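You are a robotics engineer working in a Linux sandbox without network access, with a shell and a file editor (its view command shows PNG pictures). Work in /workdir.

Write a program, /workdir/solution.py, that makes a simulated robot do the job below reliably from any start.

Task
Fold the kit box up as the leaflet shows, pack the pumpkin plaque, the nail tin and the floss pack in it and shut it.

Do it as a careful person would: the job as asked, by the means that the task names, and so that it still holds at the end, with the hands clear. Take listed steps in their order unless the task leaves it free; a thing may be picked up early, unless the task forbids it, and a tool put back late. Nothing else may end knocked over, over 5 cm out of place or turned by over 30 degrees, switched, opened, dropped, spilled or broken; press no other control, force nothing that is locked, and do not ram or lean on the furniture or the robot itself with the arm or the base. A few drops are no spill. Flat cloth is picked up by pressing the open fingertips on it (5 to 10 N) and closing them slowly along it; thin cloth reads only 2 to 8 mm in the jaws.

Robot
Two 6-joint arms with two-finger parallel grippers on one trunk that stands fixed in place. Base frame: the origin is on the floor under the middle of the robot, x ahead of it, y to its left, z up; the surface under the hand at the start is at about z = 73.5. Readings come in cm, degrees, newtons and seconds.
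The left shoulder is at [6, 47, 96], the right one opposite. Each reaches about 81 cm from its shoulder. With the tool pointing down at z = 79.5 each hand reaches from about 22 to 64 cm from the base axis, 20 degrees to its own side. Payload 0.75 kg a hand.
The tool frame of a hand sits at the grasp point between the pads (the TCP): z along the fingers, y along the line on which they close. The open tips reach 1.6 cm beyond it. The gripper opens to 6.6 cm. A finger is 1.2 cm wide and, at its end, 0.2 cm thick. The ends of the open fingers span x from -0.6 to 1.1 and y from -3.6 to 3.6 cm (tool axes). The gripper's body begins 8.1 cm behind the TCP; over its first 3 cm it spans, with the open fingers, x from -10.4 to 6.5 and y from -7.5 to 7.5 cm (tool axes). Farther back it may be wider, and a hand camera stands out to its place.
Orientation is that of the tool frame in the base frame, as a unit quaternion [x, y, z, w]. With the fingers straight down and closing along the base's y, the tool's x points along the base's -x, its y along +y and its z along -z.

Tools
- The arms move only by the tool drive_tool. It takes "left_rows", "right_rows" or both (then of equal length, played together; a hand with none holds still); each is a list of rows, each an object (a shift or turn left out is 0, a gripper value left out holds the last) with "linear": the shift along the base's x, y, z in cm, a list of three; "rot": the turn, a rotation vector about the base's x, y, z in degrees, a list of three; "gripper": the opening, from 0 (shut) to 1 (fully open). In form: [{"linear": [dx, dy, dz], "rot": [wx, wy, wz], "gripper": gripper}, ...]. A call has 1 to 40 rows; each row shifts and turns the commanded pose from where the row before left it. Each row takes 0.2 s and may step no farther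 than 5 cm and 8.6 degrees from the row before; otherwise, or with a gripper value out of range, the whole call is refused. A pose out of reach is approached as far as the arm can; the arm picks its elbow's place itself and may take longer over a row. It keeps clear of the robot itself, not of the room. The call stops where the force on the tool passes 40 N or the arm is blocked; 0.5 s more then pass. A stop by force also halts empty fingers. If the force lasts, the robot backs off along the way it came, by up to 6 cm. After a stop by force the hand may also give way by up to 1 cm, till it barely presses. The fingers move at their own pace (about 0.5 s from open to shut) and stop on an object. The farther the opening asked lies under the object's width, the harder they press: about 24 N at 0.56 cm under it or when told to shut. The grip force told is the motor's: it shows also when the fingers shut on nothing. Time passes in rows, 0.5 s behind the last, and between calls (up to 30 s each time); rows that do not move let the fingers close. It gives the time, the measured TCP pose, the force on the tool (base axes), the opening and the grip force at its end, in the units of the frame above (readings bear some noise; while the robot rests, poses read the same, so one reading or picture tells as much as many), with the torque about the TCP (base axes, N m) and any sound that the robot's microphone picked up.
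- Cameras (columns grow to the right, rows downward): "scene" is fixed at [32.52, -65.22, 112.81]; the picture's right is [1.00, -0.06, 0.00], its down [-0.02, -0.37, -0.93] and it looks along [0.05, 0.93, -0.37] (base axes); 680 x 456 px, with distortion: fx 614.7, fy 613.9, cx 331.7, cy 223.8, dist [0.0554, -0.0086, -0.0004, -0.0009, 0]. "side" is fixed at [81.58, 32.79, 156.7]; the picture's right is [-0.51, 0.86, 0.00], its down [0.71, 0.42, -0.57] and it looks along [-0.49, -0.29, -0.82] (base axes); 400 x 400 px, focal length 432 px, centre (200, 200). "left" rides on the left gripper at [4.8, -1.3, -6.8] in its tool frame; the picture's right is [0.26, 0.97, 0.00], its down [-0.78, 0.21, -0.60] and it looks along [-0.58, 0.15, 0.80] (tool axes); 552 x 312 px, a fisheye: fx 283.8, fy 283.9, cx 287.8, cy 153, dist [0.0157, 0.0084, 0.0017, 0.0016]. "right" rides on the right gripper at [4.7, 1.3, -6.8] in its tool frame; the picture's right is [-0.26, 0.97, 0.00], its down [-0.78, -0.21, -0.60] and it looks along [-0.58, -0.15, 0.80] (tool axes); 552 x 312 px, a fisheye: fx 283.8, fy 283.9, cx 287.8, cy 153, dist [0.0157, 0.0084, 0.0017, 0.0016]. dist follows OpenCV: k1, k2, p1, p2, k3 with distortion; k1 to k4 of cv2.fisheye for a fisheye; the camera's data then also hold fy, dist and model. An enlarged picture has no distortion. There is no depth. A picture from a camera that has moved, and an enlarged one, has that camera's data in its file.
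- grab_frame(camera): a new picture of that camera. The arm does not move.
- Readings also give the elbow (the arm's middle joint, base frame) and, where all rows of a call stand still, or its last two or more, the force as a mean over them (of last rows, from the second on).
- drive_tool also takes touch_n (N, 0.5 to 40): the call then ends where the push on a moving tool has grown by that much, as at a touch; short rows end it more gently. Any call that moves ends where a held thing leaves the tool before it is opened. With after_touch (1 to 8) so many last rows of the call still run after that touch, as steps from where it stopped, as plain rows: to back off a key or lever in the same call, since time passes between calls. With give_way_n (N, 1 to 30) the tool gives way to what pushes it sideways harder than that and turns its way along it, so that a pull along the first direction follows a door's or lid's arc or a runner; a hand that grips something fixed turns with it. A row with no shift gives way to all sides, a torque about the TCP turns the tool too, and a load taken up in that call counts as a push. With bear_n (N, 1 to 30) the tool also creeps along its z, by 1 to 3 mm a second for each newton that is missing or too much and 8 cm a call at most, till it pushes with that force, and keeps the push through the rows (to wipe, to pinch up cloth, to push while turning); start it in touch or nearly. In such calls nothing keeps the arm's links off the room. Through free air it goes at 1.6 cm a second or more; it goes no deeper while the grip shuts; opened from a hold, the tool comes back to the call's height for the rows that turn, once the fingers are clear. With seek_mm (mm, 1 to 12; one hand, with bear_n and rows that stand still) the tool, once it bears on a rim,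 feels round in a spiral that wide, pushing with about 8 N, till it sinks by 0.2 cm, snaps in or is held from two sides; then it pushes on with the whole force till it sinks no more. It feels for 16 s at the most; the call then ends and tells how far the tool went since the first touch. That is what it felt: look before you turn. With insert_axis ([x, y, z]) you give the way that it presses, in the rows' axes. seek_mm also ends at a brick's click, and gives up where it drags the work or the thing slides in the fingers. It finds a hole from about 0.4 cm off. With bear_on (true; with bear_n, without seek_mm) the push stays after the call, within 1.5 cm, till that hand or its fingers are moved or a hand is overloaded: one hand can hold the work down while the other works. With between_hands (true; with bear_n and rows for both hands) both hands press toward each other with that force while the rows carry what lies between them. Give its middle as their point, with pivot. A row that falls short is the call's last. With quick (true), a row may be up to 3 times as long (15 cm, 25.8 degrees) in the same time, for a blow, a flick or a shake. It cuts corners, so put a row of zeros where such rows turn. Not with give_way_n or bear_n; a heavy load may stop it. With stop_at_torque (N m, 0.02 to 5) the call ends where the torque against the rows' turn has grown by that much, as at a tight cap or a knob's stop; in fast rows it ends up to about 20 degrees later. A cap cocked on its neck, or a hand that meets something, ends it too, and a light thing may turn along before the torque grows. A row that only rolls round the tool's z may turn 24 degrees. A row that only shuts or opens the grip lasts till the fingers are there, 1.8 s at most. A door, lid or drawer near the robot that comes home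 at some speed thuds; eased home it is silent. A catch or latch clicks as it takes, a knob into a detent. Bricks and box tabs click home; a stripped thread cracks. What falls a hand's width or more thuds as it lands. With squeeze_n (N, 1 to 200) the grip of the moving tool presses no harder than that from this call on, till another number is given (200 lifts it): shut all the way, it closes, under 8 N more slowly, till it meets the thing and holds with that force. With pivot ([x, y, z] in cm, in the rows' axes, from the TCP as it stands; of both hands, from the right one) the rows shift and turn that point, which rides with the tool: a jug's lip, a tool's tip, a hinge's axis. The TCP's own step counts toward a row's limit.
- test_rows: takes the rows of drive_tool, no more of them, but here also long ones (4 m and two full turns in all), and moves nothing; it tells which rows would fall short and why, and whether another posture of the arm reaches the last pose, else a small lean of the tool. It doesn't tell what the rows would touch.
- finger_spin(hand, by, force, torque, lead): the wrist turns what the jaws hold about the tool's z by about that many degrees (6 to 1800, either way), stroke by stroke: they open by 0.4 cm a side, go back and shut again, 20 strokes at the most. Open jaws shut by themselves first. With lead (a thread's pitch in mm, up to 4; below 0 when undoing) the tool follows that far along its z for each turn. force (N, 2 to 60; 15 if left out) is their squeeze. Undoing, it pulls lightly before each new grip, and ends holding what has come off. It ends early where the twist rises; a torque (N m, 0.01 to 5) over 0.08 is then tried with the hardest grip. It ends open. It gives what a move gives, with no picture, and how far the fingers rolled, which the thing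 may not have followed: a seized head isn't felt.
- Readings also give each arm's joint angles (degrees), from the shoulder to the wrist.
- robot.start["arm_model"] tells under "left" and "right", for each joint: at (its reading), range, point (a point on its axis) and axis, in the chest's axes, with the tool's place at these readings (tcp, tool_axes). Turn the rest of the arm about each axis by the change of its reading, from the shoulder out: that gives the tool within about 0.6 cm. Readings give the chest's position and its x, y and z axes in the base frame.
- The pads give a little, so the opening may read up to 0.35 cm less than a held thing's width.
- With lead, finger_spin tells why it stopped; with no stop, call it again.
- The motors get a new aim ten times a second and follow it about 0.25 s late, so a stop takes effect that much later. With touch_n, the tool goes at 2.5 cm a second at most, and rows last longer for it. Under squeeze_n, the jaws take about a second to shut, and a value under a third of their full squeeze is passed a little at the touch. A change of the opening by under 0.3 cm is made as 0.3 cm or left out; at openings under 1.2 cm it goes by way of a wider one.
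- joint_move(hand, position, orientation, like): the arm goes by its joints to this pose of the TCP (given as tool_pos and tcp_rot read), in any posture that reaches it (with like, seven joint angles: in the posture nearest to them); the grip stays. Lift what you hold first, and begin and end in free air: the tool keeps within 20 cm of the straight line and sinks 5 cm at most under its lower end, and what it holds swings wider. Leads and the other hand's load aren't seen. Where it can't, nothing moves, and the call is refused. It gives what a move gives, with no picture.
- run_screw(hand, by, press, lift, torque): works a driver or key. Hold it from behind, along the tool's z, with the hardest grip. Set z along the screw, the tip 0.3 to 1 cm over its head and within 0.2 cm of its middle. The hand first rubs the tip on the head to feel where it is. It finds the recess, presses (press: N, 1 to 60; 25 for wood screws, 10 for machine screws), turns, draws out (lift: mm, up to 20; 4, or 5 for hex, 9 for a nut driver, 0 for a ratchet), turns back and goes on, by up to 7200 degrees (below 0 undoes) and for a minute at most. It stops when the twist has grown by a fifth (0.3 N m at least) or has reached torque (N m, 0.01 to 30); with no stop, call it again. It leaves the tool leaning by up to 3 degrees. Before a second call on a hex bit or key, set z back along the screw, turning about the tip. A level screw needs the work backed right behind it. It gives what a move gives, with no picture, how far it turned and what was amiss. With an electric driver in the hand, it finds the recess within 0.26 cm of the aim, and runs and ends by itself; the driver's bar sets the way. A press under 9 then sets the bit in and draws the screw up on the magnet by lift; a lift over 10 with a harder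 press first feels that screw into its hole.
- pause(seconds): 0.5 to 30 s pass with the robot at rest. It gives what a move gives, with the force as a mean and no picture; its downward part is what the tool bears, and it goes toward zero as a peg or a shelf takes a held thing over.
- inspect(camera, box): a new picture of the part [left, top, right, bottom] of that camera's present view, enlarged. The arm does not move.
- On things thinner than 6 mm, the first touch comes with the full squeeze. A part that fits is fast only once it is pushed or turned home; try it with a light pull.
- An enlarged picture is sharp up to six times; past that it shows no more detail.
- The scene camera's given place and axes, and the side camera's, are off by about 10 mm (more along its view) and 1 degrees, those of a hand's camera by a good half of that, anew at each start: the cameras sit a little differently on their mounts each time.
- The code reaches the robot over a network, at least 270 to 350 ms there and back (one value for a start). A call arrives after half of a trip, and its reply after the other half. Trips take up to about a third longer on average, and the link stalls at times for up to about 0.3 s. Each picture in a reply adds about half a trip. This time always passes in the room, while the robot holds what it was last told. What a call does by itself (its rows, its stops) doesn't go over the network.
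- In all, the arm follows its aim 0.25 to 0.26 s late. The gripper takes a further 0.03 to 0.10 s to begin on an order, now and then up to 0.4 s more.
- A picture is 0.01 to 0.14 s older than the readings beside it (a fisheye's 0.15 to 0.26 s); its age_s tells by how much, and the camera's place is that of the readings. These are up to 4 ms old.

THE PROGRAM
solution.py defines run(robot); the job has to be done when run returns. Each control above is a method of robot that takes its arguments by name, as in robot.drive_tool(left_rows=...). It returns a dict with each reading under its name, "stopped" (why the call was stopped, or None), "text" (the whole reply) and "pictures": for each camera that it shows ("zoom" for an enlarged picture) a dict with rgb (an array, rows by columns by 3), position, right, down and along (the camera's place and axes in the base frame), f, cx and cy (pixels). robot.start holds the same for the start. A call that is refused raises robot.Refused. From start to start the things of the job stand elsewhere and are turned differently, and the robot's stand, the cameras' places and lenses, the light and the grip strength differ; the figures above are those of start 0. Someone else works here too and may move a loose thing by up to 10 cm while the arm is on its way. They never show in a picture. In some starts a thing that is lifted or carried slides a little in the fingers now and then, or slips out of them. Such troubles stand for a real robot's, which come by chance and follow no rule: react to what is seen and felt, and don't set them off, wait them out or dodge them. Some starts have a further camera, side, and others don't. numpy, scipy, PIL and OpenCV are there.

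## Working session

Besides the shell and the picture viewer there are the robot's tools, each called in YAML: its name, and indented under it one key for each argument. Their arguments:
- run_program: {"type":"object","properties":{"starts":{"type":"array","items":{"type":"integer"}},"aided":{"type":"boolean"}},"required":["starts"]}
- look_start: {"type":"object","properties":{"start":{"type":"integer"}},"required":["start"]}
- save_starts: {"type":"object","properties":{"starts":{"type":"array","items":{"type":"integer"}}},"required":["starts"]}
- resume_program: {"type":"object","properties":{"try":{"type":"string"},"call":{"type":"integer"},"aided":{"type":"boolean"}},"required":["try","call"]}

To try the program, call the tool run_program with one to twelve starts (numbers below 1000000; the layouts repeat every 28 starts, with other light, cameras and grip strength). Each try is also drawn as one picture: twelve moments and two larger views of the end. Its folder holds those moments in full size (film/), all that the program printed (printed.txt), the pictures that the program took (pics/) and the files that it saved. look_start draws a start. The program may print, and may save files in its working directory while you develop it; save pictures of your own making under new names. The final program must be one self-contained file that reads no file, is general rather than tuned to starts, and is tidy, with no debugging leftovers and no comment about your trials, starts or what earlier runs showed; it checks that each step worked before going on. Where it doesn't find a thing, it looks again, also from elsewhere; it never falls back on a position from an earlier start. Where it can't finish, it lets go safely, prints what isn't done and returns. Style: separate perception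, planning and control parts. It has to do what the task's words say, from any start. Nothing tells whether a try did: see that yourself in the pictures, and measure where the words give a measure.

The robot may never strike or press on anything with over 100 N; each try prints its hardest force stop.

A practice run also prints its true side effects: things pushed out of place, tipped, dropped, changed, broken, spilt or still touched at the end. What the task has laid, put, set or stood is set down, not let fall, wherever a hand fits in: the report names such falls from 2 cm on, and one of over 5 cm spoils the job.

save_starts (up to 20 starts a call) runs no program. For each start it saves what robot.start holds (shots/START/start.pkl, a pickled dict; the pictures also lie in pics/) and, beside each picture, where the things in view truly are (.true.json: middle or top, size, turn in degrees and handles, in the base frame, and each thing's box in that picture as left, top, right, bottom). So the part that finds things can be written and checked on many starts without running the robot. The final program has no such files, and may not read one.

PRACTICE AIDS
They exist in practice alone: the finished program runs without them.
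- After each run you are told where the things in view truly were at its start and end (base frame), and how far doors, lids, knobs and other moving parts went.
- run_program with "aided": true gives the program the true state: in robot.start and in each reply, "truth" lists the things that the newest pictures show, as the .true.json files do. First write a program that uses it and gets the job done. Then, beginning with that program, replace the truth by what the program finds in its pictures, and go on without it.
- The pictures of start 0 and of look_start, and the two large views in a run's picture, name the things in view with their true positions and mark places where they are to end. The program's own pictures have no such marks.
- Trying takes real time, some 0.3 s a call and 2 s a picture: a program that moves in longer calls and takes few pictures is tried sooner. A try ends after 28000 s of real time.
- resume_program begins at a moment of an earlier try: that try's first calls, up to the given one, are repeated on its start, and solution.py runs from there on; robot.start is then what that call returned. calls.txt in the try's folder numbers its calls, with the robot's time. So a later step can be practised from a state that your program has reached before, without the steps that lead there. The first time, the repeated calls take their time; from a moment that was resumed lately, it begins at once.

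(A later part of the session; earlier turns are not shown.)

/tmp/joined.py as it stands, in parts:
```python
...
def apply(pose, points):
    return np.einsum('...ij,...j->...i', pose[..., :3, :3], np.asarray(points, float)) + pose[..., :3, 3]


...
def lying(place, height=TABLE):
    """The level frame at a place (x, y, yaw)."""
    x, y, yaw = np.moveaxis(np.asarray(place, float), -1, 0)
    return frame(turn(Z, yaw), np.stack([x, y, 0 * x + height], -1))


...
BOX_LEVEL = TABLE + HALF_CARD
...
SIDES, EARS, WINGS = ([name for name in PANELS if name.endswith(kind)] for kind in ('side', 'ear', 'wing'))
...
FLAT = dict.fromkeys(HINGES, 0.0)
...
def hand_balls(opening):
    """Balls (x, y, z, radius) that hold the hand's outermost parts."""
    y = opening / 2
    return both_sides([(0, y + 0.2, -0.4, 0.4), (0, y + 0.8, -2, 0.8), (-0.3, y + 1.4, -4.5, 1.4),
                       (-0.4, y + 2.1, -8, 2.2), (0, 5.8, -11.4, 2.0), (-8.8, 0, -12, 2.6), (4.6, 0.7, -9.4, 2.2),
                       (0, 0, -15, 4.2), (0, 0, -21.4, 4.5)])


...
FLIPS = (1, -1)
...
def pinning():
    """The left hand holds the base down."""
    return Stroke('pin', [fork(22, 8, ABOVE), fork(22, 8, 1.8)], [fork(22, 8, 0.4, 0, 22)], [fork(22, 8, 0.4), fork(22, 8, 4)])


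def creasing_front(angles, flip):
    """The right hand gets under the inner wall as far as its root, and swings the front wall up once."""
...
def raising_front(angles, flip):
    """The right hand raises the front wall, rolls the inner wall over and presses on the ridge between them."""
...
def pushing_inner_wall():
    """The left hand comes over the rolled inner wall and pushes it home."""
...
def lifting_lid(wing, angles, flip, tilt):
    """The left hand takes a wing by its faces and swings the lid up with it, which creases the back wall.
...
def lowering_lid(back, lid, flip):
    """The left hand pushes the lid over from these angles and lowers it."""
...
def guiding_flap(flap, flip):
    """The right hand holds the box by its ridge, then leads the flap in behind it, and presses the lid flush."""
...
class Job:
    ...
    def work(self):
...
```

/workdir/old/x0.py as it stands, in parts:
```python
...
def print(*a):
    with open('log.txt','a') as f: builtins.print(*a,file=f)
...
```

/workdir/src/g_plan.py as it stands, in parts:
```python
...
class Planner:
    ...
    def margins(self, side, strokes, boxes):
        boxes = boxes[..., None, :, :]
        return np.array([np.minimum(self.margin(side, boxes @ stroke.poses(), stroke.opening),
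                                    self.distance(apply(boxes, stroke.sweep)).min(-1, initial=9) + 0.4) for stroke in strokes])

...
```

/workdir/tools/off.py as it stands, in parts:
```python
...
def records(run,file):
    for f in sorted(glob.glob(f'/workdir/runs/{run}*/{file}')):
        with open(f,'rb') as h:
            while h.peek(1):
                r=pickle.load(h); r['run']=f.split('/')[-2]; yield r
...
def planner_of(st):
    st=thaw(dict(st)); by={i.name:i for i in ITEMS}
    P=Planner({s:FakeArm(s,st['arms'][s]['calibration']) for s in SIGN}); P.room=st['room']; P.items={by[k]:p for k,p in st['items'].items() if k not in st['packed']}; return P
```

View /workdir/runs/093_start34/film.png

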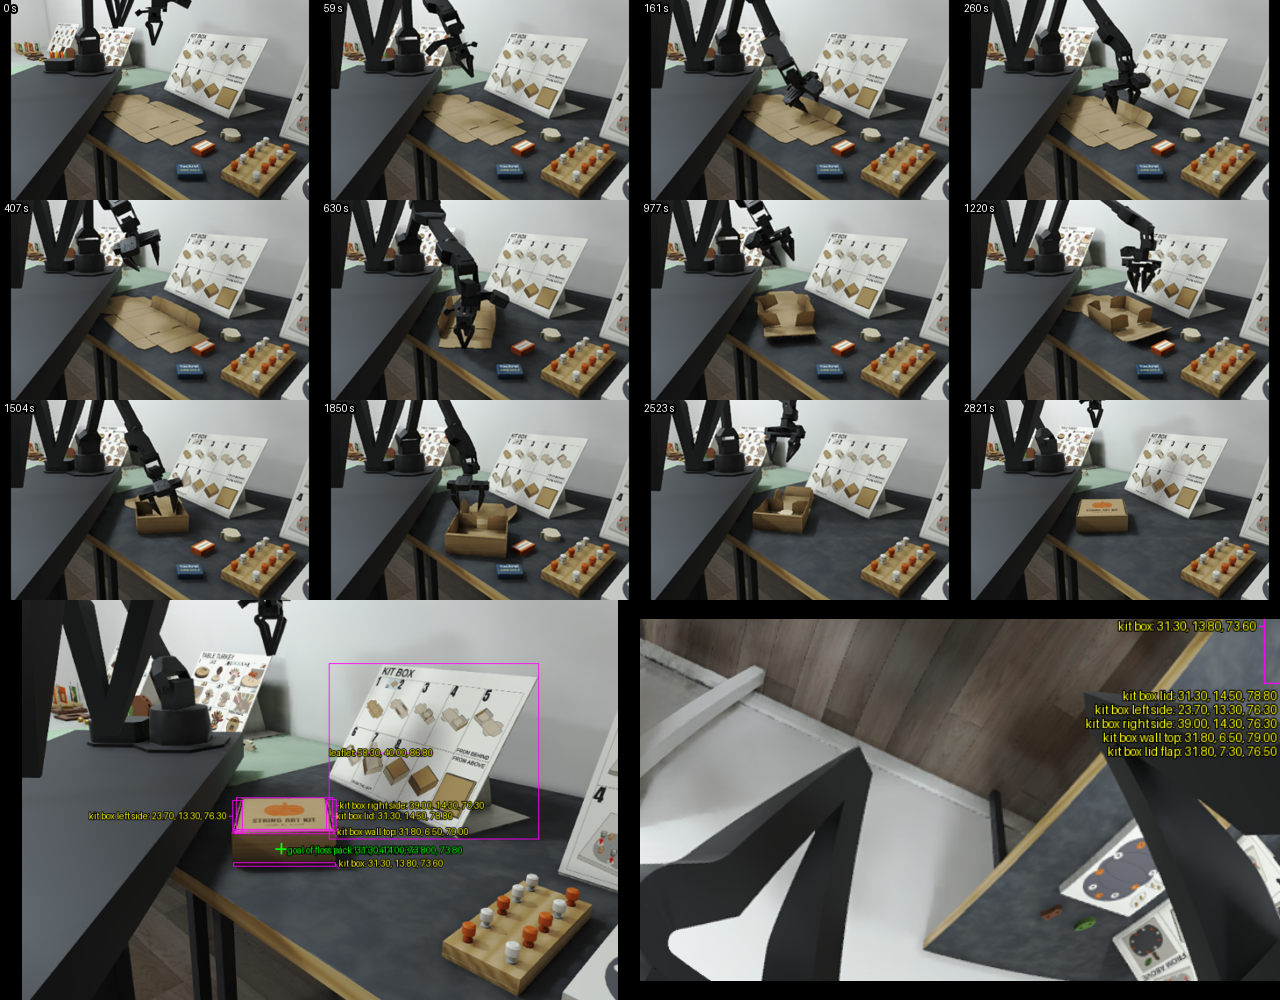

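```bash
cd /workdir && awk '$1>=905' runs/093_start37/log.txt | cut -c1-175; cat src/b_robot.py | sed -n 1,105p
```

```text
907 left ba=10/26 li=8/-1 ^8 e [0.1 -0.4 -0.3] 0.78/327/10
909 left lbe=95/94 ^94 e [-0.0 -0.1 -0.3] 0.74/248/12 OFF ba10/26 li8/-1
911 left rbe=100/98 ^98 e [0.0 -0.0 -0.2] 0.62/201/11 OFF ba10/26 li8/-1
911 place [38.6 14.4 7.6] -> [38.6 16.4 -0.4] 0.8 -> 2.6 2.6 items 0
918 lead4 m5.9 e [0.0 0.0 -0.6] 0.67/226/99 OFF ba10/26
921 right e [-0.0 0.1 -0.7] 0.79/327/99 OFF ba10/26
924 left e [0.0 -0.1 -0.8] 0.79/375/99 OFF ba10/26
924 TRACE back lid flap left wing right wing left back ear right back ear m2.7 m2.4
927    r [0.0 1.6 5.1] F -4 -9 23 | 26 ? 64 ? ? 94 98  | [0.0 0.0 0.0]
929    l [-6.7 28.1 5.8] F 1 0 1 | ? -2 63 98 96 ? ?  | [0.0 0.1 0.0]
930    l [-6.8 28.0 5.7] F 0 -0 1 | ? -2 63 102 96 ? ?  | [0.0 0.1 0.0]
931 STOP stopped in row 37 (left hand): the force on the tool passed its limit at 43 N (the readings are from after the
931 WITHDRAW Trouble('a move fell short: stopped in row 37 (left hand): the force on the tool passed its limit at 43 N (the readings are from after the stop) (hand
938 STOP stopped in row 8 (right hand): the arm was blocked (hand on the other arm); the commanded pose is now the meas
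938 WITHDRAW Trouble('a move fell short: stopped in row 8 (right hand): the arm was blocked (hand on the other arm); the commanded pose is now the measured one')
947 left ba=22/24 li=-1/0 ^0 e [-0.1 -0.1 -0.3] 0.85/329/79
949 left lbe=95/94 ^94 e [-0.1 0.0 -0.5] 0.84/403/15
951 left rbe=100/98 ^98 e [-0.0 -0.0 -0.4] 0.86/288/6
954 right e [-0.0 0.2 -0.5] 0.77/320/99
957 left e [-0.1 -0.1 -0.2] 0.81/388/99
957 TRACE back lid flap left wing right wing left back ear right back ear m3.8 m3.3
960    r [0.1 1.6 5.1] F -2 -5 25 | 24 ? ? ? ? 94 98  | [0.0 0.1 -0.0]
962    l [-6.7 27.4 7.4] F 1 0 2 | ? -0 63 98 96 ? ?  | [0.0 0.1 -0.0]
963    l [-6.8 27.4 7.2] F 1 -1 0 | ? -0 63 101 96 ? ?  | [-0.1 0.1 -0.0]
964    l [-6.6 20.5 13.1] F 5 -3 -3 | ? 4 63 99 ? 94 ?  | [0.6 -0.3 2.0]
965    l [-6.6 21.0 12.9] F 4 -3 -2 | ? 4 63 99 ? 94 ?  | [0.6 -0.3 2.0]
966    l [-5.8 20.6 19.8] F 1 1 -2 | ? ? 63 98 ? 94 98  | [0.6 -0.3 2.0]
967    r [0.1 -5.9 11.8] F 3 4 -2 | ? 2 63 98 ? ? ?  | [0.4 -0.3 1.0]
970 left ba=28/30 li=5/2 ^4 e [-0.2 0.1 -0.0] 0.85/371/99
973 right e [-0.0 0.2 0.0] 0.73/256/99
976 left e [0.1 -0.0 0.2] 0.70/291/99
976 TRACE back lid flap left wing right wing left back ear right back ear m4.9 m3.1
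979    r [-0.1 1.7 5.1] F -2 -6 22 | 30 ? ? ? ? 94 98  | [0.0 0.1 0.0]
981    l [-0.2 32.8 3.0] F 2 -0 1 | ? 2 63 98 96 ? ?  | [0.0 0.1 0.0]
982    l [-0.0 13.2 6.3] F -5 3 5 | 91 58 63 ? 96 94 98  | [0.0 0.1 0.0]
983    r [-0.1 -2.9 8.4] F 4 4 -3 | 91 58 62 ? 96 94 98  | [0.1 0.1 1.0]
984    r [-1.4 3.1 9.9] F -3 -7 1 | 89 61 126 98 96 94 98  | [0.0 0.2 -1.0]
985    l [0.2 13.3 4.5] F -2 0 8 | 87 81 127 ? 95 89 89  | [0.0 0.2 -1.0]
985    r [-1.6 2.4 6.1] F 1 -2 1 | 87 81 127 ? 95 89 89  | [0.0 0.2 -1.0]
986    r [-0.1 1.4 8.9] F -4 -3 0 | 87 84 93 ? 95 89 89  | [0.0 0.3 -1.0]
987    l [0.0 13.4 3.8] F -1 1 4 | 87 89 90 ? 95 90 90  | [0.0 0.3 -1.0]
988    r [-0.3 1.6 5.1] F 1 2 11 | 88 94 86 ? 95 90 90  | [0.0 0.3 -1.0]
989    l [0.1 13.1 10.0] F 1 1 -2 | 89 94 86 ? 95 90 90  | [0.0 0.3 -1.0]
990    r [-0.2 -6.0 11.8] F 4 3 -2 | 88 94 86 97 95 90 90  | [0.0 0.1 -2.0]
993 left ba=86/88 li=93/94 ^94 e [0.0 -0.2 0.0] 0.88/303/95 OFF fl63/86
995 left li=95/94 ^94 e [0.1 -0.1 -0.2] 0.76/211/67 OFF fl63/86
995 DONE 2222s


# ---------------------------------------------------------------- the arms
# A hand's pose is that of the frame between the fingers' ends, with the tool's axes.
SIGN = {'left': -1, 'right': 1}
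UPPER_ARM, UPPER_BEND, FOREARM, WRIST_TO_TCP = 30.59, 11.23, 30.0, 20.0
BEAM_EDGE, BEAM_TOP, BEAM_BOTTOM, FOOT_RADIUS = 17.0, 82.5, 77.5, 11.0
ENDS = frame(origin=(0.36, 0, 1.41))
OPEN = 6.6


def shoulder(side):
    return np.array([6.0, -47.0 * SIGN[side], 96.0])


def links(side, q):
    """Axes of the six joints, a point on each, and the hand's pose."""
    s, top, q = SIGN[side], shoulder(side), np.moveaxis(q, -1, 0)
    swing = turn(Z, s * q[0])
    forearm = swing @ turn(Y, q[1] + q[2])
    rolled = forearm @ turn(Z, s * q[3])
    hand = rolled @ turn(Y, q[4]) @ turn(Z, s * q[5])
    elbow = top + (swing @ turn(Y, q[1] + UPPER_BEND))[..., 2] * UPPER_ARM
    wrist = elbow + forearm[..., 2] * FOREARM
    axes = [s * Z, swing[..., 1], swing[..., 1], s * forearm[..., 2], rolled[..., 1], s * hand[..., 2]]
    return axes, [top, top, elbow, wrist, wrist, wrist], frame(hand, wrist + hand[..., 2] * WRIST_TO_TCP) @ ENDS


def joint_angles(side, hand):
    """The joints for a pose of the hand; beyond reach, those of the stretched arm."""
    s = SIGN[side]
    x, y, z = np.moveaxis(apply(hand @ inv(ENDS), -WRIST_TO_TCP * Z) - shoulder(side), -1, 0)
    span, swing, slant = np.sqrt(x * x + y * y + z * z), heading(y, x), heading(np.hypot(x, y), z)
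    rise, drop = (np.degrees(np.arccos(np.clip((a * a + span * span - b * b) / (2 * a * span), -1, 1)))
                  for a, b in ((UPPER_ARM, FOREARM), (FOREARM, UPPER_ARM)))
    rest = turn(Y, -slant - drop) @ turn(Z, -swing) @ hand[..., :3, :3]
    roll, spin = heading(rest[..., 1, 2], rest[..., 0, 2]), heading(rest[..., 2, 1], -rest[..., 2, 0])
    bend = np.degrees(np.arccos(np.clip(rest[..., 2, 2], -1, 1)))
    return np.stack([s * swing, slant - rise - UPPER_BEND, rise + drop + UPPER_BEND, s * roll, bend, s * spin], -1)


def within_ranges(side, q):
    """These joint angles, brought within their ranges by tilting the hand about its end."""
    low, high = np.array([(-173, -102, 14, -173, -103, -173), (173, 68.8, 176, 173, 124.5, 173)])
    goal = links(side, q)[2][:3, 3]
    for _ in range(4 * np.any((q < low) | (q > high))):
        q = np.clip(q, low, high)
        axes, points, hand = links(side, q)
        levers = np.cross(axes, hand[:3, 3] - points) * ((q > low) & (q < high))[:, None]
        q = q + np.degrees(levers @ np.linalg.solve(levers.T @ levers + 20 * np.eye(3), goal - hand[:3, 3]))
    return np.clip(q, low, high)


def sag(q, shoulder_give, elbow_give):
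    """How far the arm's weight bends its joints, from what they give with the arm stretched out."""
    forearm = sin(q[..., 1] + q[..., 2])
    whole = (UPPER_ARM * sin(q[..., 1] + UPPER_BEND) + FOREARM * forearm) / 50
    return np.stack([shoulder_give * whole, elbow_give * forearm], -1) @ np.eye(6)[1:3]


def downward(yaw=0.0, lean=0.0, toward=0.0):
    """The hand's axes: fingers down and closing along y turned by yaw, then leant, the wrist toward that heading."""
    return turn(turn(Z, toward)[..., 1], lean) @ turn(Z, yaw) @ np.diag([-1.0, 1, -1])


def both_sides(balls):
    return np.array([(x, s * y, z, radius) for x, y, z, radius in balls for s in ((-1, 1) if y else (1,))])


def hand_balls(opening):
    """Balls (x, y, z, radius) that hold the hand's outermost parts."""
    y = opening / 2
    return both_sides([(0, y + 0.2, -0.4, 0.4), (0, y + 0.8, -2, 0.8), (-0.3, y + 1.4, -4.5, 1.4),
                       (-0.4, y + 2.1, -8, 2.2), (0, 5.8, -11.4, 2.0), (-8.8, 0, -12, 2.6), (4.6, 0.7, -9.4, 2.2),
                       (0, 0, -15, 4.2), (0, 0, -21.4, 4.5)])


GUARDED_BALLS = both_sides([(-0.2, 3.2, -2.7, 2.5), (-0.2, 3.3, -7.0, 3.8), (-0.3, 4.3, -10.3, 4.3),
                            (-9.4, 1.1, -12.1, 3.2), (-6.0, 0, -13.0, 3.0), (4.6, 1.1, -9.4, 2.4), (2.9, 0, -13.2, 3.4)])


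def leeway(side, q, least_bend):
    """How far the arm is from its joints' ends, its singular poses and the room it keeps round the robot; about in cm."""
    centres = apply(links(side, q)[2][..., None, :, :], GUARDED_BALLS[:, :3])
    ahead, above = centres[..., 0] - BEAM_EDGE, centres[..., 2] - BEAM_TOP
    beam = np.hypot(np.maximum(ahead, 0), np.maximum(above, 0)) + np.minimum(np.maximum(ahead, above), 0)
    foot = norm((centres - shoulder(side))[..., :2], axis=-1) - FOOT_RADIUS
    joints = np.minimum(q - (-170, -100, 26, -160, least_bend, -170), (170, 68, 172, 160, 122, 170) - q) / 4
    return np.minimum(joints.min(-1), (np.minimum(beam, foot) - GUARDED_BALLS[:, 3]).min(-1) - 0.6)


def finger_hull(sign, opening):
    depth = np.linspace(0, 8.5, 7)[:, None]
    edges = [((-0.5, 0, 0), (-0.36, 0.06, -1)), ((0.5, 0, 0), (0.25, 0.06, -1)),
             ((-0.5, 0.2, 0), (-0.36, 0.5, -1)), ((0.5, 0.2, 0), (0.25, 0.5, -1))]
    return (np.vstack([start + depth * way for start, way in edges]) + Y * opening / 2) * (1, sign, 1)


def finger_outline():
    """Points on the open fingers' outline near their ends, as the hand's camera sees it, and its direction there."""
    depth, across = np.linspace(0.3, 2.5, 8)[:, None], np.linspace(-0.3, 0.3, 4)[:, None]
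    far, near = np.array([-0.35, 0.095, -1]), np.array([0.197, 0.45, -1])
    points = np.vstack([depth * far - 0.485 * X, across * X, depth * near + (0.485, 0.2, 0)]) + 3.26 * Y
    ways = np.vstack([0 * depth - far, 0 * across + X, 0 * depth + near])
    return np.vstack([points, points * (1, -1, 1)]), np.vstack([ways, ways * (-1, 1, -1)])
```

```bash
cd /workdir && grep -h "^931 STOP" runs/093_start37/log.txt | cut -c1-260; grep -h -c "other arm" runs/09*/log.txt | tr '\n' ' '; sed -n '/^ *93[0-9]\b/p' runs/093_start37/calls.txt | cut -c1-110; cat > /tmp/a.py <<'E'
def gap(sa,sb):
    def balls(steps):
        out=[]
        for s in steps:
            b=hand_balls(s.opening or 0); out.append(np.c_[apply(s.pose,b[:,:3]),b[:,3]])
        return np.array(out)
    a,b=balls(sa),balls(sb); d=norm(a[:,:,None,None,:3]-b[...,:3],axis=-1)-a[:,:,None,None,3]-b[...,3]
    return d.min().round(1),[int(i) for i in np.unravel_index(d.argmin(),d.shape)]
A={**FLAT,**dict.fromkeys(WINGS,95),'flap':63}
for lid in (0,8,25):
  for wing in WINGS[:1]:
    for flip in FLIPS:
        for tilt in (24,38,50):
            s=lifting_lid(wing,{**A,'lid':lid},flip,tilt)
            print(lid,wing,flip,tilt,*[gap(s.entry+s.work+s.back,guiding_flap(63,f).work[-1:]) for f in FLIPS])
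for f1 in FLIPS:
    print('lower',*[gap(lowering_lid(30,0,f1).work,guiding_flap(63,f).work+guiding_flap(63,f).tool.before+guiding_flap(63,f).tool.after) for f in FLIPS])
    print('front',gap(pinning().work+pushing_inner_wall().entry+pushing_inner_wall().work,raising_front({**A,'front':35,'inner':35},f1).work),gap(pinning().work,creasing_front({**A,'inner':30},f1).work))
st=[s for s in records('093_start37','states.pkl') if s['n']<=950][-1]; P=planner_of(st)
B=lying((38.6,16.4,-.4),BOX_LEVEL); A={**st['angles'],'back':10,'lid':8}
print(P.margins('left',[lifting_lid(w,A,f,t) for w in WINGS for f in FLIPS for t in (24,38,50)],B).round(1),P.margins('right',[guiding_flap(63,f) for f in FLIPS],B).round(1))
E
tools/py /tmp/a.py
```

```text
931 STOP stopped in row 37 (left hand): the force on the tool passed its limit at 43 N (the readings are from after the
0 0 0 0 0 0 0 0 0 0 0 0 0 0 0 0 0 0 0 0 0 0 0 0 0 0 0 0 0 0 0 0 0 0 0 0 0 0 0 0 0 0 2 0 0 0 0 0 930 2525.9 s drive_tool
931 2534.1 s drive_tool
932 2535.7 s drive_tool
933 2537.5 s drive_tool
934 2538.5 s joint_move
935 2540.2 s drive_tool
936 2542.0 s drive_tool
937 2543.0 s joint_move
938 2545.4 s drive_tool
939 2547.1 s drive_tool
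0 left wing 1 24 (np.float64(-1.5), [21, 10, 0, 12]) (np.float64(0.2), [21, 14, 0, 14])
0 left wing 1 38 (np.float64(-1.6), [21, 10, 0, 12]) (np.float64(0.5), [21, 10, 0, 10])
0 left wing 1 50 (np.float64(1.0), [21, 10, 0, 12]) (np.float64(1.1), [21, 10, 0, 8])
0 left wing -1 24 (np.float64(0.2), [21, 14, 0, 14]) (np.float64(0.2), [21, 14, 0, 14])
0 left wing -1 38 (np.float64(2.6), [21, 13, 0, 9]) (np.float64(2.6), [21, 13, 0, 8])
0 left wing -1 50 (np.float64(3.7), [21, 11, 0, 9]) (np.float64(3.7), [21, 11, 0, 8])
8 left wing 1 24 (np.float64(-2.3), [21, 14, 0, 13]) (np.float64(-2.3), [21, 14, 0, 13])
8 left wing 1 38 (np.float64(-3.1), [21, 10, 0, 12]) (np.float64(-0.0), [21, 10, 0, 10])
8 left wing 1 50 (np.float64(-1.8), [21, 10, 0, 12]) (np.float64(-0.2), [21, 10, 0, 10])
8 left wing -1 24 (np.float64(-2.3), [21, 14, 0, 13]) (np.float64(-2.3), [21, 14, 0, 13])
8 left wing -1 38 (np.float64(0.7), [21, 13, 0, 9]) (np.float64(0.7), [21, 13, 0, 8])
8 left wing -1 50 (np.float64(2.7), [21, 11, 0, 9]) (np.float64(2.7), [21, 11, 0, 8])
25 left wing 1 24 (np.float64(-5.2), [21, 13, 0, 11]) (np.float64(-3.4), [23, 14, 0, 13])
25 left wing 1 38 (np.float64(-3.0), [21, 13, 0, 12]) (np.float64(-3.0), [21, 13, 0, 10])
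25 left wing 1 50 (np.float64(-3.4), [23, 10, 0, 12]) (np.float64(-2.0), [21, 14, 0, 14])
25 left wing -1 24 (np.float64(-5.2), [21, 13, 0, 11]) (np.float64(-3.4), [23, 14, 0, 13])
25 left wing -1 38 (np.float64(-3.0), [21, 13, 0, 12]) (np.float64(-3.0), [21, 13, 0, 10])
25 left wing -1 50 (np.float64(-2.0), [21, 14, 0, 14]) (np.float64(-2.0), [21, 14, 0, 14])
lower (np.float64(7.9), [8, 0, 11, 1]) (np.float64(7.9), [8, 0, 11, 0])
front (np.float64(0.9), [13, 10, 5, 7]) (np.float64(3.1), [0, 10, 9, 7])
lower (np.float64(7.9), [8, 1, 11, 1]) (np.float64(7.9), [8, 1, 11, 0])
front (np.float64(0.9), [13, 10, 5, 6]) (np.float64(3.1), [0, 10, 9, 6])
[-3.3 -0.1  2.8 -3.3 -0.1  2.  -3.8 -1.   1.8 -3.8 -1.2  1.6] [  2.6 -22.8]
```

```bash
cd /workdir && grep -E " ba=" runs/093_*/log.txt | grep -v "ba=[789]" | cut -c14-100; sed -n '/^def track_box/,$p' src/d_fit.py
```

```text
t29/log.txt:893 left ba=25/28 li=4/0 ^6 e [0.2 -0.1 0.0] 0.91/468/99
t30/log.txt:1042 left ba=32/36 li=17/4 ^14 e [-0.1 -0.5 -1.1] 0.66/258/60 OFF fl30/60
t32/log.txt:853 left ba=24/30 li=5/0 ^3 e [0.0 -0.1 0.6] 0.90/374/99
t33/log.txt:940 left ba=25/29 li=4/0 ^4 e [-0.1 -0.0 -0.2] 0.86/403/99 OFF to90/83
t34/log.txt:1034 left ba=29/30 li=1/0 ^5 e [-0.0 0.2 0.0] 0.91/361/99
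t35/log.txt:954 left ba=28/30 li=3/0 ^2 e [0.2 0.1 -0.3] 0.91/459/99
t37/log.txt:907 left ba=10/26 li=8/-1 ^8 e [0.1 -0.4 -0.3] 0.78/327/10
t37/log.txt:947 left ba=22/24 li=-1/0 ^0 e [-0.1 -0.1 -0.3] 0.85/329/79
t37/log.txt:970 left ba=28/30 li=5/2 ^4 e [-0.2 0.1 -0.0] 0.85/371/99
t38/log.txt:850 left ba=29/31 li=2/0 ^2 e [0.2 -0.2 0.6] 0.88/400/99
t41/log.txt:1068 left ba=28/30 li=2/0 ^3 e [0.1 0.0 -0.2] 0.90/393/99
t43/log.txt:954 left ba=29/30 li=3/0 ^3 e [0.1 0.1 -0.7] 0.87/435/99
t46/log.txt:946 left ba=27/30 li=3/0 ^2 e [-0.0 -0.2 -0.7] 0.85/284/27
t52/log.txt:920 left ba=27/31 li=3/0 ^1 e [-0.0 -0.0 -0.1] 0.85/396/99
def track_box(views, guess, angles, ranges, reach=4, sweep=15):
    """Fit the box to the views; the hinges in ranges may stand anywhere in theirs. Gives the fit and its least lead."""
    known = [n for n in range(len(PANELS)) if n not in moved_by(*ranges)]
    slack = {name: 3 for name in HINGES if angles[name] or angles.get(PANELS[name].parent) and name in EARS}
    shapes = [angles] + [{**angles, **{hinge: low + 10 for hinge, (low, _) in ranges.items()}}] * bool(ranges)
    starts = [guess] + [locate_box(views, guess, shape, reach, sweep)[0] for shape in shapes]
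    fit = max((fit_rims(views, shifted(start, HALF_CARD * Z), angles, [0.7, 0.7, 0.1, 0.25, 0.25, 2], slack, 9, known)
               for start in starts), key=lambda fit: fit.count)
    pairs = itertools.product(*[np.arange(low + 5, high, 14) for low, high in list(ranges.values())[:2]])
    shapes = [angles] + [{**angles, **dict(zip(ranges, pair))} for pair in pairs if len(pair) > 1]
    angles, leads = dict(max(shapes, key=Likeness(views, fit.box))), {}
    for _ in range(1 + (len(ranges) > 1)):
        likeness = Likeness(views, fit.box)
        for hinge, (low, high) in ranges.items():
            angles[hinge], leads[hinge] = likeness.best_angle(angles, hinge, low, high)
        fit = fit_rims(views, fit.box, angles, [0.4, 0.4, 0.1, 0.2, 0.2, 1.5], {**slack, **dict.fromkeys(ranges, 4)}, 6)
        angles.update({hinge: fit.angles[hinge] for hinge in ranges})
    return fit._replace(box=lying(place_of(fit.box), BOX_LEVEL), angles=angles), min(leads.values(), default=np.inf)


def doubt_left(views, box, angles, hinges):
    """How ill the views would tell the box's place and the hinges' angles; about 1 for each that they tell fairly."""
    fair = np.r_[0.06, 0.06, 0.25, np.ones(len(hinges))]
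    information = np.eye(len(fair)) / 100
    for view in views:
        rims = Rims(view, box, angles)
        jacobian = np.delete(rims.jacobian(hinges), [2, 3, 4], 1) * fair * np.where(rims.backed, 0.15, 0.5)[:, None]
        information += jacobian.T @ jacobian
    return np.sqrt(np.diag(inv(information))).sum()
```

```bash
cd /workdir && ls && ls src tools && cp tools/e_plain.py tools/e.py && wc -l src/* && cat src/f_strokes2.py
```

```text
notes
old
pics
runs
shots
solution.py
src
start0
tools
src:
a_geom.py
b_model.py
b_robot.py
c_view.py
d_fit.py
d_h_room.py
d_items.py
e_calib.py
f_strokes.py
f_strokes2.py
g_plan.py
h_ctrl.py
i_crew.py
j_look.py
k_job.py

tools:
cam.py
dev.py
dry.py
e.py
e_plain.py
ed.py
ev.py
lay.py
lg
lib.py
mk.py
mont.py
off.py
py
seq.py
sum.sh
t_old.py
vw.py
why.py
    93 src/a_geom.py
   112 src/b_model.py
   105 src/b_robot.py
   127 src/c_view.py
   170 src/d_fit.py
    83 src/d_h_room.py
    59 src/d_items.py
    88 src/e_calib.py
   195 src/f_strokes.py
   203 src/f_strokes2.py
   206 src/g_plan.py
   151 src/h_ctrl.py
   205 src/i_crew.py
   124 src/j_look.py
   274 src/k_job.py
  2195 total


# ---------------------------------------------------------------- two-handed strokes
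# The left hand works from the lid's end of the box, the right one from its front.
def fingertip(flip, lean, y, z, ahead=0, down=0):
    """The shut right hand's end, y behind the front hinge, pushing toward the lid and down."""
    return Step(frame(downward(90 - 90 * flip, lean, 90), (0, y - 7.65, z)), 0, np.array([0, ahead, -down]))


def fork(lean, y, z, ahead=0, down=0):
    """Likewise the open left hand, with its fingers side by side and its camera under them."""
    return Step(frame(downward(-90, lean, 90), (0, y - 7.65, z)), OPEN, np.array([0, ahead, -down]))


def pinning():
    """The left hand holds the base down."""
    return Stroke('pin', [fork(22, 8, ABOVE), fork(22, 8, 1.8)], [fork(22, 8, 0.4, 0, 22)], [fork(22, 8, 0.4), fork(22, 8, 4)])


def creasing_front(angles, flip):
    """The right hand gets under the inner wall as far as its root, and swings the front wall up once."""
    edge = -6 - 5 * cos(angles['inner'] - 12)
    entry = [fingertip(flip, -33, edge - 1.2, z) for z in (ABOVE, 1.8)]
    work = [fingertip(flip, -33, *state) for state in ((edge - 1, 0.5), (-8, 0.5, 1), (-6.5, 0.55, 1.5))]
    work += [fingertip(flip, -33, *6.6 * ray(angle), *2 * ray(angle + 100) * (1, -1)) for angle in range(16, 83, 11)]
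    return Stroke('front', entry, work, [fingertip(flip, -33, -8.5, 6), fingertip(flip, -33, -9, 11)])


def on_front(front, top, inner, along):
    """Where a fingertip touches the front wall from outside, so far up it and on over its top and the inner wall."""
    ways, parts = np.cumsum([front, top, inner]), np.clip(along - np.array([0, 5.31, 5.99]), 0, (5.31, 0.68, 5))
    return ray(ways) @ parts + 0.35 * ray(ways[parts > 0][-1] - 90)


def on_ridge(flip, z, down, ahead=4):
    """The back of the right hand's fingers lies across the top of the front wall."""
    return fingertip(flip, -60, 2.0, z, ahead, down)


def raising_front(angles, flip):
    """The right hand raises the front wall, rolls the inner wall over and presses on the ridge between them."""
    top, inner = angles['top'], angles['inner'] + 5
    along = 4.4 if top + inner > 75 else 8.2
    work = [fingertip(flip, -48, *on_front(front, top, inner, along), ahead)
            for front, ahead in np.linspace((angles['front'] - 14, 0), (89, 2), 6)]
    if along < 5:
        work += [fingertip(flip, *state) for state in ((-52, -0.4, 5.6, 2), (-57, 0.3, 6.3, 2, 2), (-60, 1.2, 6.2, 3, 6))]
    else:
        work += [fingertip(flip, lean, *on_front(89, top, angle, along), 2.5, 3)
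                 for lean, angle in np.linspace((-48, inner), (-58, 90 - top), 4)[1:]]
    work += [on_ridge(flip, 6.0, 9, 3), on_ridge(flip, 5.8, 18)]
    entry = [Step(shifted(work[0].pose, shift), 0) for shift in ((0, -2, 5), (0, -1.2, 0))]
    back = [on_ridge(flip, 5.7, 0, 0), fingertip(flip, -60, 2, 8), fingertip(flip, -35, 0, 10.5)]
    return Stroke('front', entry, work, back, tool=flip)


def pushing_inner_wall():
    """The left hand comes over the rolled inner wall and pushes it home."""
    entry = [fork(22, 8, 4), fork(36, 8, 8), fork(40, 5, 7.7)]
    work = [fork(40, *state) for state in ((4.6, 4.8, 0, 2), (4.25, 3.7, -2, 4), (3.3, 2.7, -4, 4), (2.6, 2.2, -5, 3),
                                           (2.05, 1.95, -6, 3), (1.6, 1.8, -6, 3), (1.25, 1.7, -6, 2), (1.1, 1.7, -8, 2),
                                           (1.0, 1.7, -10, 2), (0.9, 1.7, -11, 2))]
    return Stroke('front', entry, work, [fork(40, 1.8, 1.7), fork(40, 4.2, 2.7), fork(32, 7, 9)])


# Heights and pushes of the right hand on the ridge after each of these steps. Toward the end it eases off in
# between, so that tabs which stand on the floor short of their slots can slide on.
RIDGE_HOLDS = ([[(5.8, 18)]] * 3 + [[(5.7, 18)], [(5.6, 18)], [(5.5, 20)], [(5.4, 25)]]
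               + [[(5.7, ease, 5), (5.3, 28)] for ease in (13, 11, 9)])


def face_grasp(name, angles, flip, tilt):
    """The hand's pose with a standing panel between its fingers, tilted about the line on which they close."""
    axes = turn(Z, tilt) @ turn(Y, -90) @ downward(-90 * flip)
    return panel_frames(angles)[name] @ PANELS[name].frame @ frame(axes, (2.1 - PANELS[name].depth) * X)


def leading(poses):
    """Takes a panel by its faces at the first pose, and lets go of it at the last."""
    entry = [Step(poses[0] @ frame(origin=-depth * Z), 3.2) for depth in (6, 3, 0)]
    back = [Step(poses[-1] @ frame(origin=-depth * Z), 3.2) for depth in (0, 0, 0, 7)]
    return Stroke('lead', entry, [Step(pose, 0) for pose in poses], back)


def hauling(poses):
    """Leads the box along, a little off the table so that it does not drag."""
    return leading(poses[:1] + [shifted(pose, 0.3 * Z) for pose in poses] + poses[-1:])


def sliding(poses):
    """Presses on the base at the first pose, and lifts off at the last."""
    work = [Step(poses[0], OPEN, -14 * Z)] + [
        Step(after, OPEN, 14 * (0.3 * unit((after - before)[:3, 3]) - Z)) for before, after in zip(poses, poses[1:])]
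    entry = [Step(shifted(poses[0], height * Z), OPEN) for height in (ABOVE, HOVER)]
    return Stroke('slide', entry, work, [Step(shifted(poses[-1], height * Z), OPEN) for height in (0, ABOVE)])


def lifting_lid(wing, angles, flip, tilt):
    """The left hand takes a wing by its faces and swings the lid up with it, which creases the back wall.

    A lid that is bent backward is straightened on the way.
    """
    first, lid = (angles['back'], angles['lid']), angles['lid']
    top, last = (92, max(lid, -0.4 * lid)), (55, max(lid, 0))
    poses = [face_grasp(wing, {**angles, 'back': back, 'lid': lid}, flip, tilt * np.sign(PANELS[wing].hinge[0]))
             for back, lid in np.r_[np.linspace(first, top, 19), np.linspace(top, last, 9)[1:]]]
    return leading(poses).swinging('back', angles, 92)


def lid_finger(flip, lean, place, push):
    """The left hand, with one finger's end at this place (y, z); the other one backs the wall up."""
    place = place[0], max(place[1], 2)
    opening = np.clip((place[1] - 1.5) / sin(lean), 1.5, 6.4)
    axes, at = downward(90 - 90 * flip, lean, 90), -opening / 2 * flip * Y
    return Step(frame(axes, np.r_[0, place] - axes @ at), opening, np.r_[0, push], at)


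def behind_lid(flip, back, lid, radius, lean, force=0):
    outward = ray(270 - back - lid)
    gap = 0.25 + max(0, (14.25 - radius) * np.tan(np.radians(114 - back - lid - lean)))
    place = (7.65, 0) + 5.3 * ray(180 - back) + radius * ray(180 - back - lid) + gap * outward
    return lid_finger(flip, lean, place, -force * (outward if back + lid < 140 else ray(90)))


def upon_lid(flip, lid, force):
    return lid_finger(flip, 39, (3.0, 5.3 + (4.65 * cos(lid) + 0.25) / sin(lid)), (0, -force))


def upon_flap(flip, lid, flap, force=0):
    _, y, z = apply(panel_frames({**FLAT, 'back': 90, 'lid': lid, 'flap': flap})['flap'], (0, 30, -0.35))
    return fingertip(flip, -55, y + 7.65, z, *(force * ray(lid + flap)))


LOWERING = np.array([61, 63, 65, 65, 67, 69, 71, 71, 73, 75, 77, 77])
LidSteps = namedtuple('LidSteps', 'before lowering after')


def lowering_lid(back, lid, flip):
    """The left hand pushes the lid over from these angles and lowers it."""
    states = [(40, 0, 11, 48), (60, 0, 10, 45), (80, 2, 8, 45), (90, 14, 6, 42, 3), (90, 35, 5.6, 40, 2),
              (90, 50, 5.6, 39, 2), (90, 58, 5.6, 39, 3)]
    lid = min(lid, 50)
    states = [(back - 5, lid, np.interp(back + lid, (45, 100), (11, 6)), 48)] + [
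        (state[0], max(state[1], lid), *state[2:]) for state in states if state[0] > min(back, 85)]
    before = [behind_lid(flip, *state) for state in states] + [upon_lid(flip, 59, 3)]
    steps = LidSteps(before, [upon_lid(flip, angle + 2, 6) for angle in LOWERING], [upon_lid(flip, 84, 6)])
    entry = [Step(shifted(before[0].pose @ frame(origin=-depth * Z), rise * Z), before[0].opening)
             for depth, rise in ((5.5, 7), (5.5, 0), (0, 0))]
    back = [upon_lid(flip, 84, 0), Step(shifted(steps.after[0].pose, 6 * Z))]
    return Stroke('lid', entry, before + steps.after, back, tool=steps)


def guiding_flap(flap, flip):
    """The right hand holds the box by its ridge, then leads the flap in behind it, and presses the lid flush."""
    def tips(*states):
        return [fingertip(flip, *state) for state in states]

    before = tips((-50, 2, 5.4), (-50, 1.0, 5.9), (-55, -1.2, 6.5), (-55, -3, 8.8))
    before += [upon_flap(flip, 59, min(flap, 80) + gain) for gain in (-20, 0)]
    before += [upon_flap(flip, 59, angle, 5) for angle in (85, 100, 114)]
    lowering = [upon_flap(flip, lid, np.interp(lid, (71, 77), (114, 106)), 5) for lid in LOWERING]
    after = tips((-55, 0, 6.6), (-55, -1, 8), (-50, 1.6, 9), (-50, 1.7, 7), (-50, 1.7, 5.5, 0, 5), (-50, 1.7, 5.3, 0, 12))
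    hold = tips((-50, 1.8, 6.3), (-50, 2.0, 5.4, 0, 6), (-50, 2.0, 5.1, 1, 20))
    return Stroke('lid', tips((-50, 0.5, 9)), hold, tips((-50, 1.7, 5.6), (-50, 1.0, 7.5), (-40, -6, 12)),
                  tool=LidSteps(before, lowering, after))


# ---------------------------------------------------------------- grasps of an item
Grasp = namedtuple('Grasp', 'pose width')
Haul = namedtuple('Haul', 'margin side grasp goal')


def grasps(item, yaws, leans):
    """The hand's poses in the item's frame; it leans only about the line on which it closes."""
    found = []
    for yaw in yaws:
        reach = item.top @ downward(yaw)[:, 1]
        middle = np.mean([item.top[np.abs(reach - end) < 0.1].mean(0) for end in (reach.min(), reach.max())], 0)
        found += [Grasp(frame(downward(yaw) @ turn(Y, lean), middle + (0.45 + 0.5 * abs(sin(lean)) - ITEM_HEIGHT) * Z),
                        np.ptp(reach)) for lean in leans if np.ptp(reach) < OPEN - 0.7]
    return found


def setting_down(item):
    """Strokes, one for each way round, that stand for putting the item in its slot."""
    steps = [Step(item.slot @ grasp.pose, grasp.width + 0.8) for grasp in grasps(item, (0, 180), [0])]
    return [Stroke('pack', [step._replace(pose=shifted(step.pose, ABOVE * Z))], [step], []) for step in steps]


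def toppling(pose, way):
    """The hand, which holds an item on its edge, takes it higher up, tilts it past its balance and draws back."""
    closing = way * pose[:3, 1]
    foot = np.r_[pose[:2, 3], TABLE] + closing * ITEM_HEIGHT / 2
    poses = [about(foot, np.cross(Z, closing), angle) @ shifted(pose, 1.2 * Z) for angle in (0, 14, 28, 42)]
    entry = [Step(pose, ITEM_HEIGHT + 1)] * 3 + [Step(poses[0], ITEM_HEIGHT + 1)]
    back = [Step(poses[-1] @ frame(origin=-depth * Z), ITEM_HEIGHT + 1) for depth in (0, 0, 0, 6)]
    return Stroke('topple', entry, [Step(pose, 0) for pose in poses[:1] * 5 + poses], back)


def room_inside(item, pose):
    """How far the item, at this pose in the box frame, keeps from where the lid's wings and flap come down."""
    corners = apply(pose, item.top)[:, :2]
    return min((corners - (-6.6, -6.2)).min(), ((6.6, 6.9) - corners).min())
```

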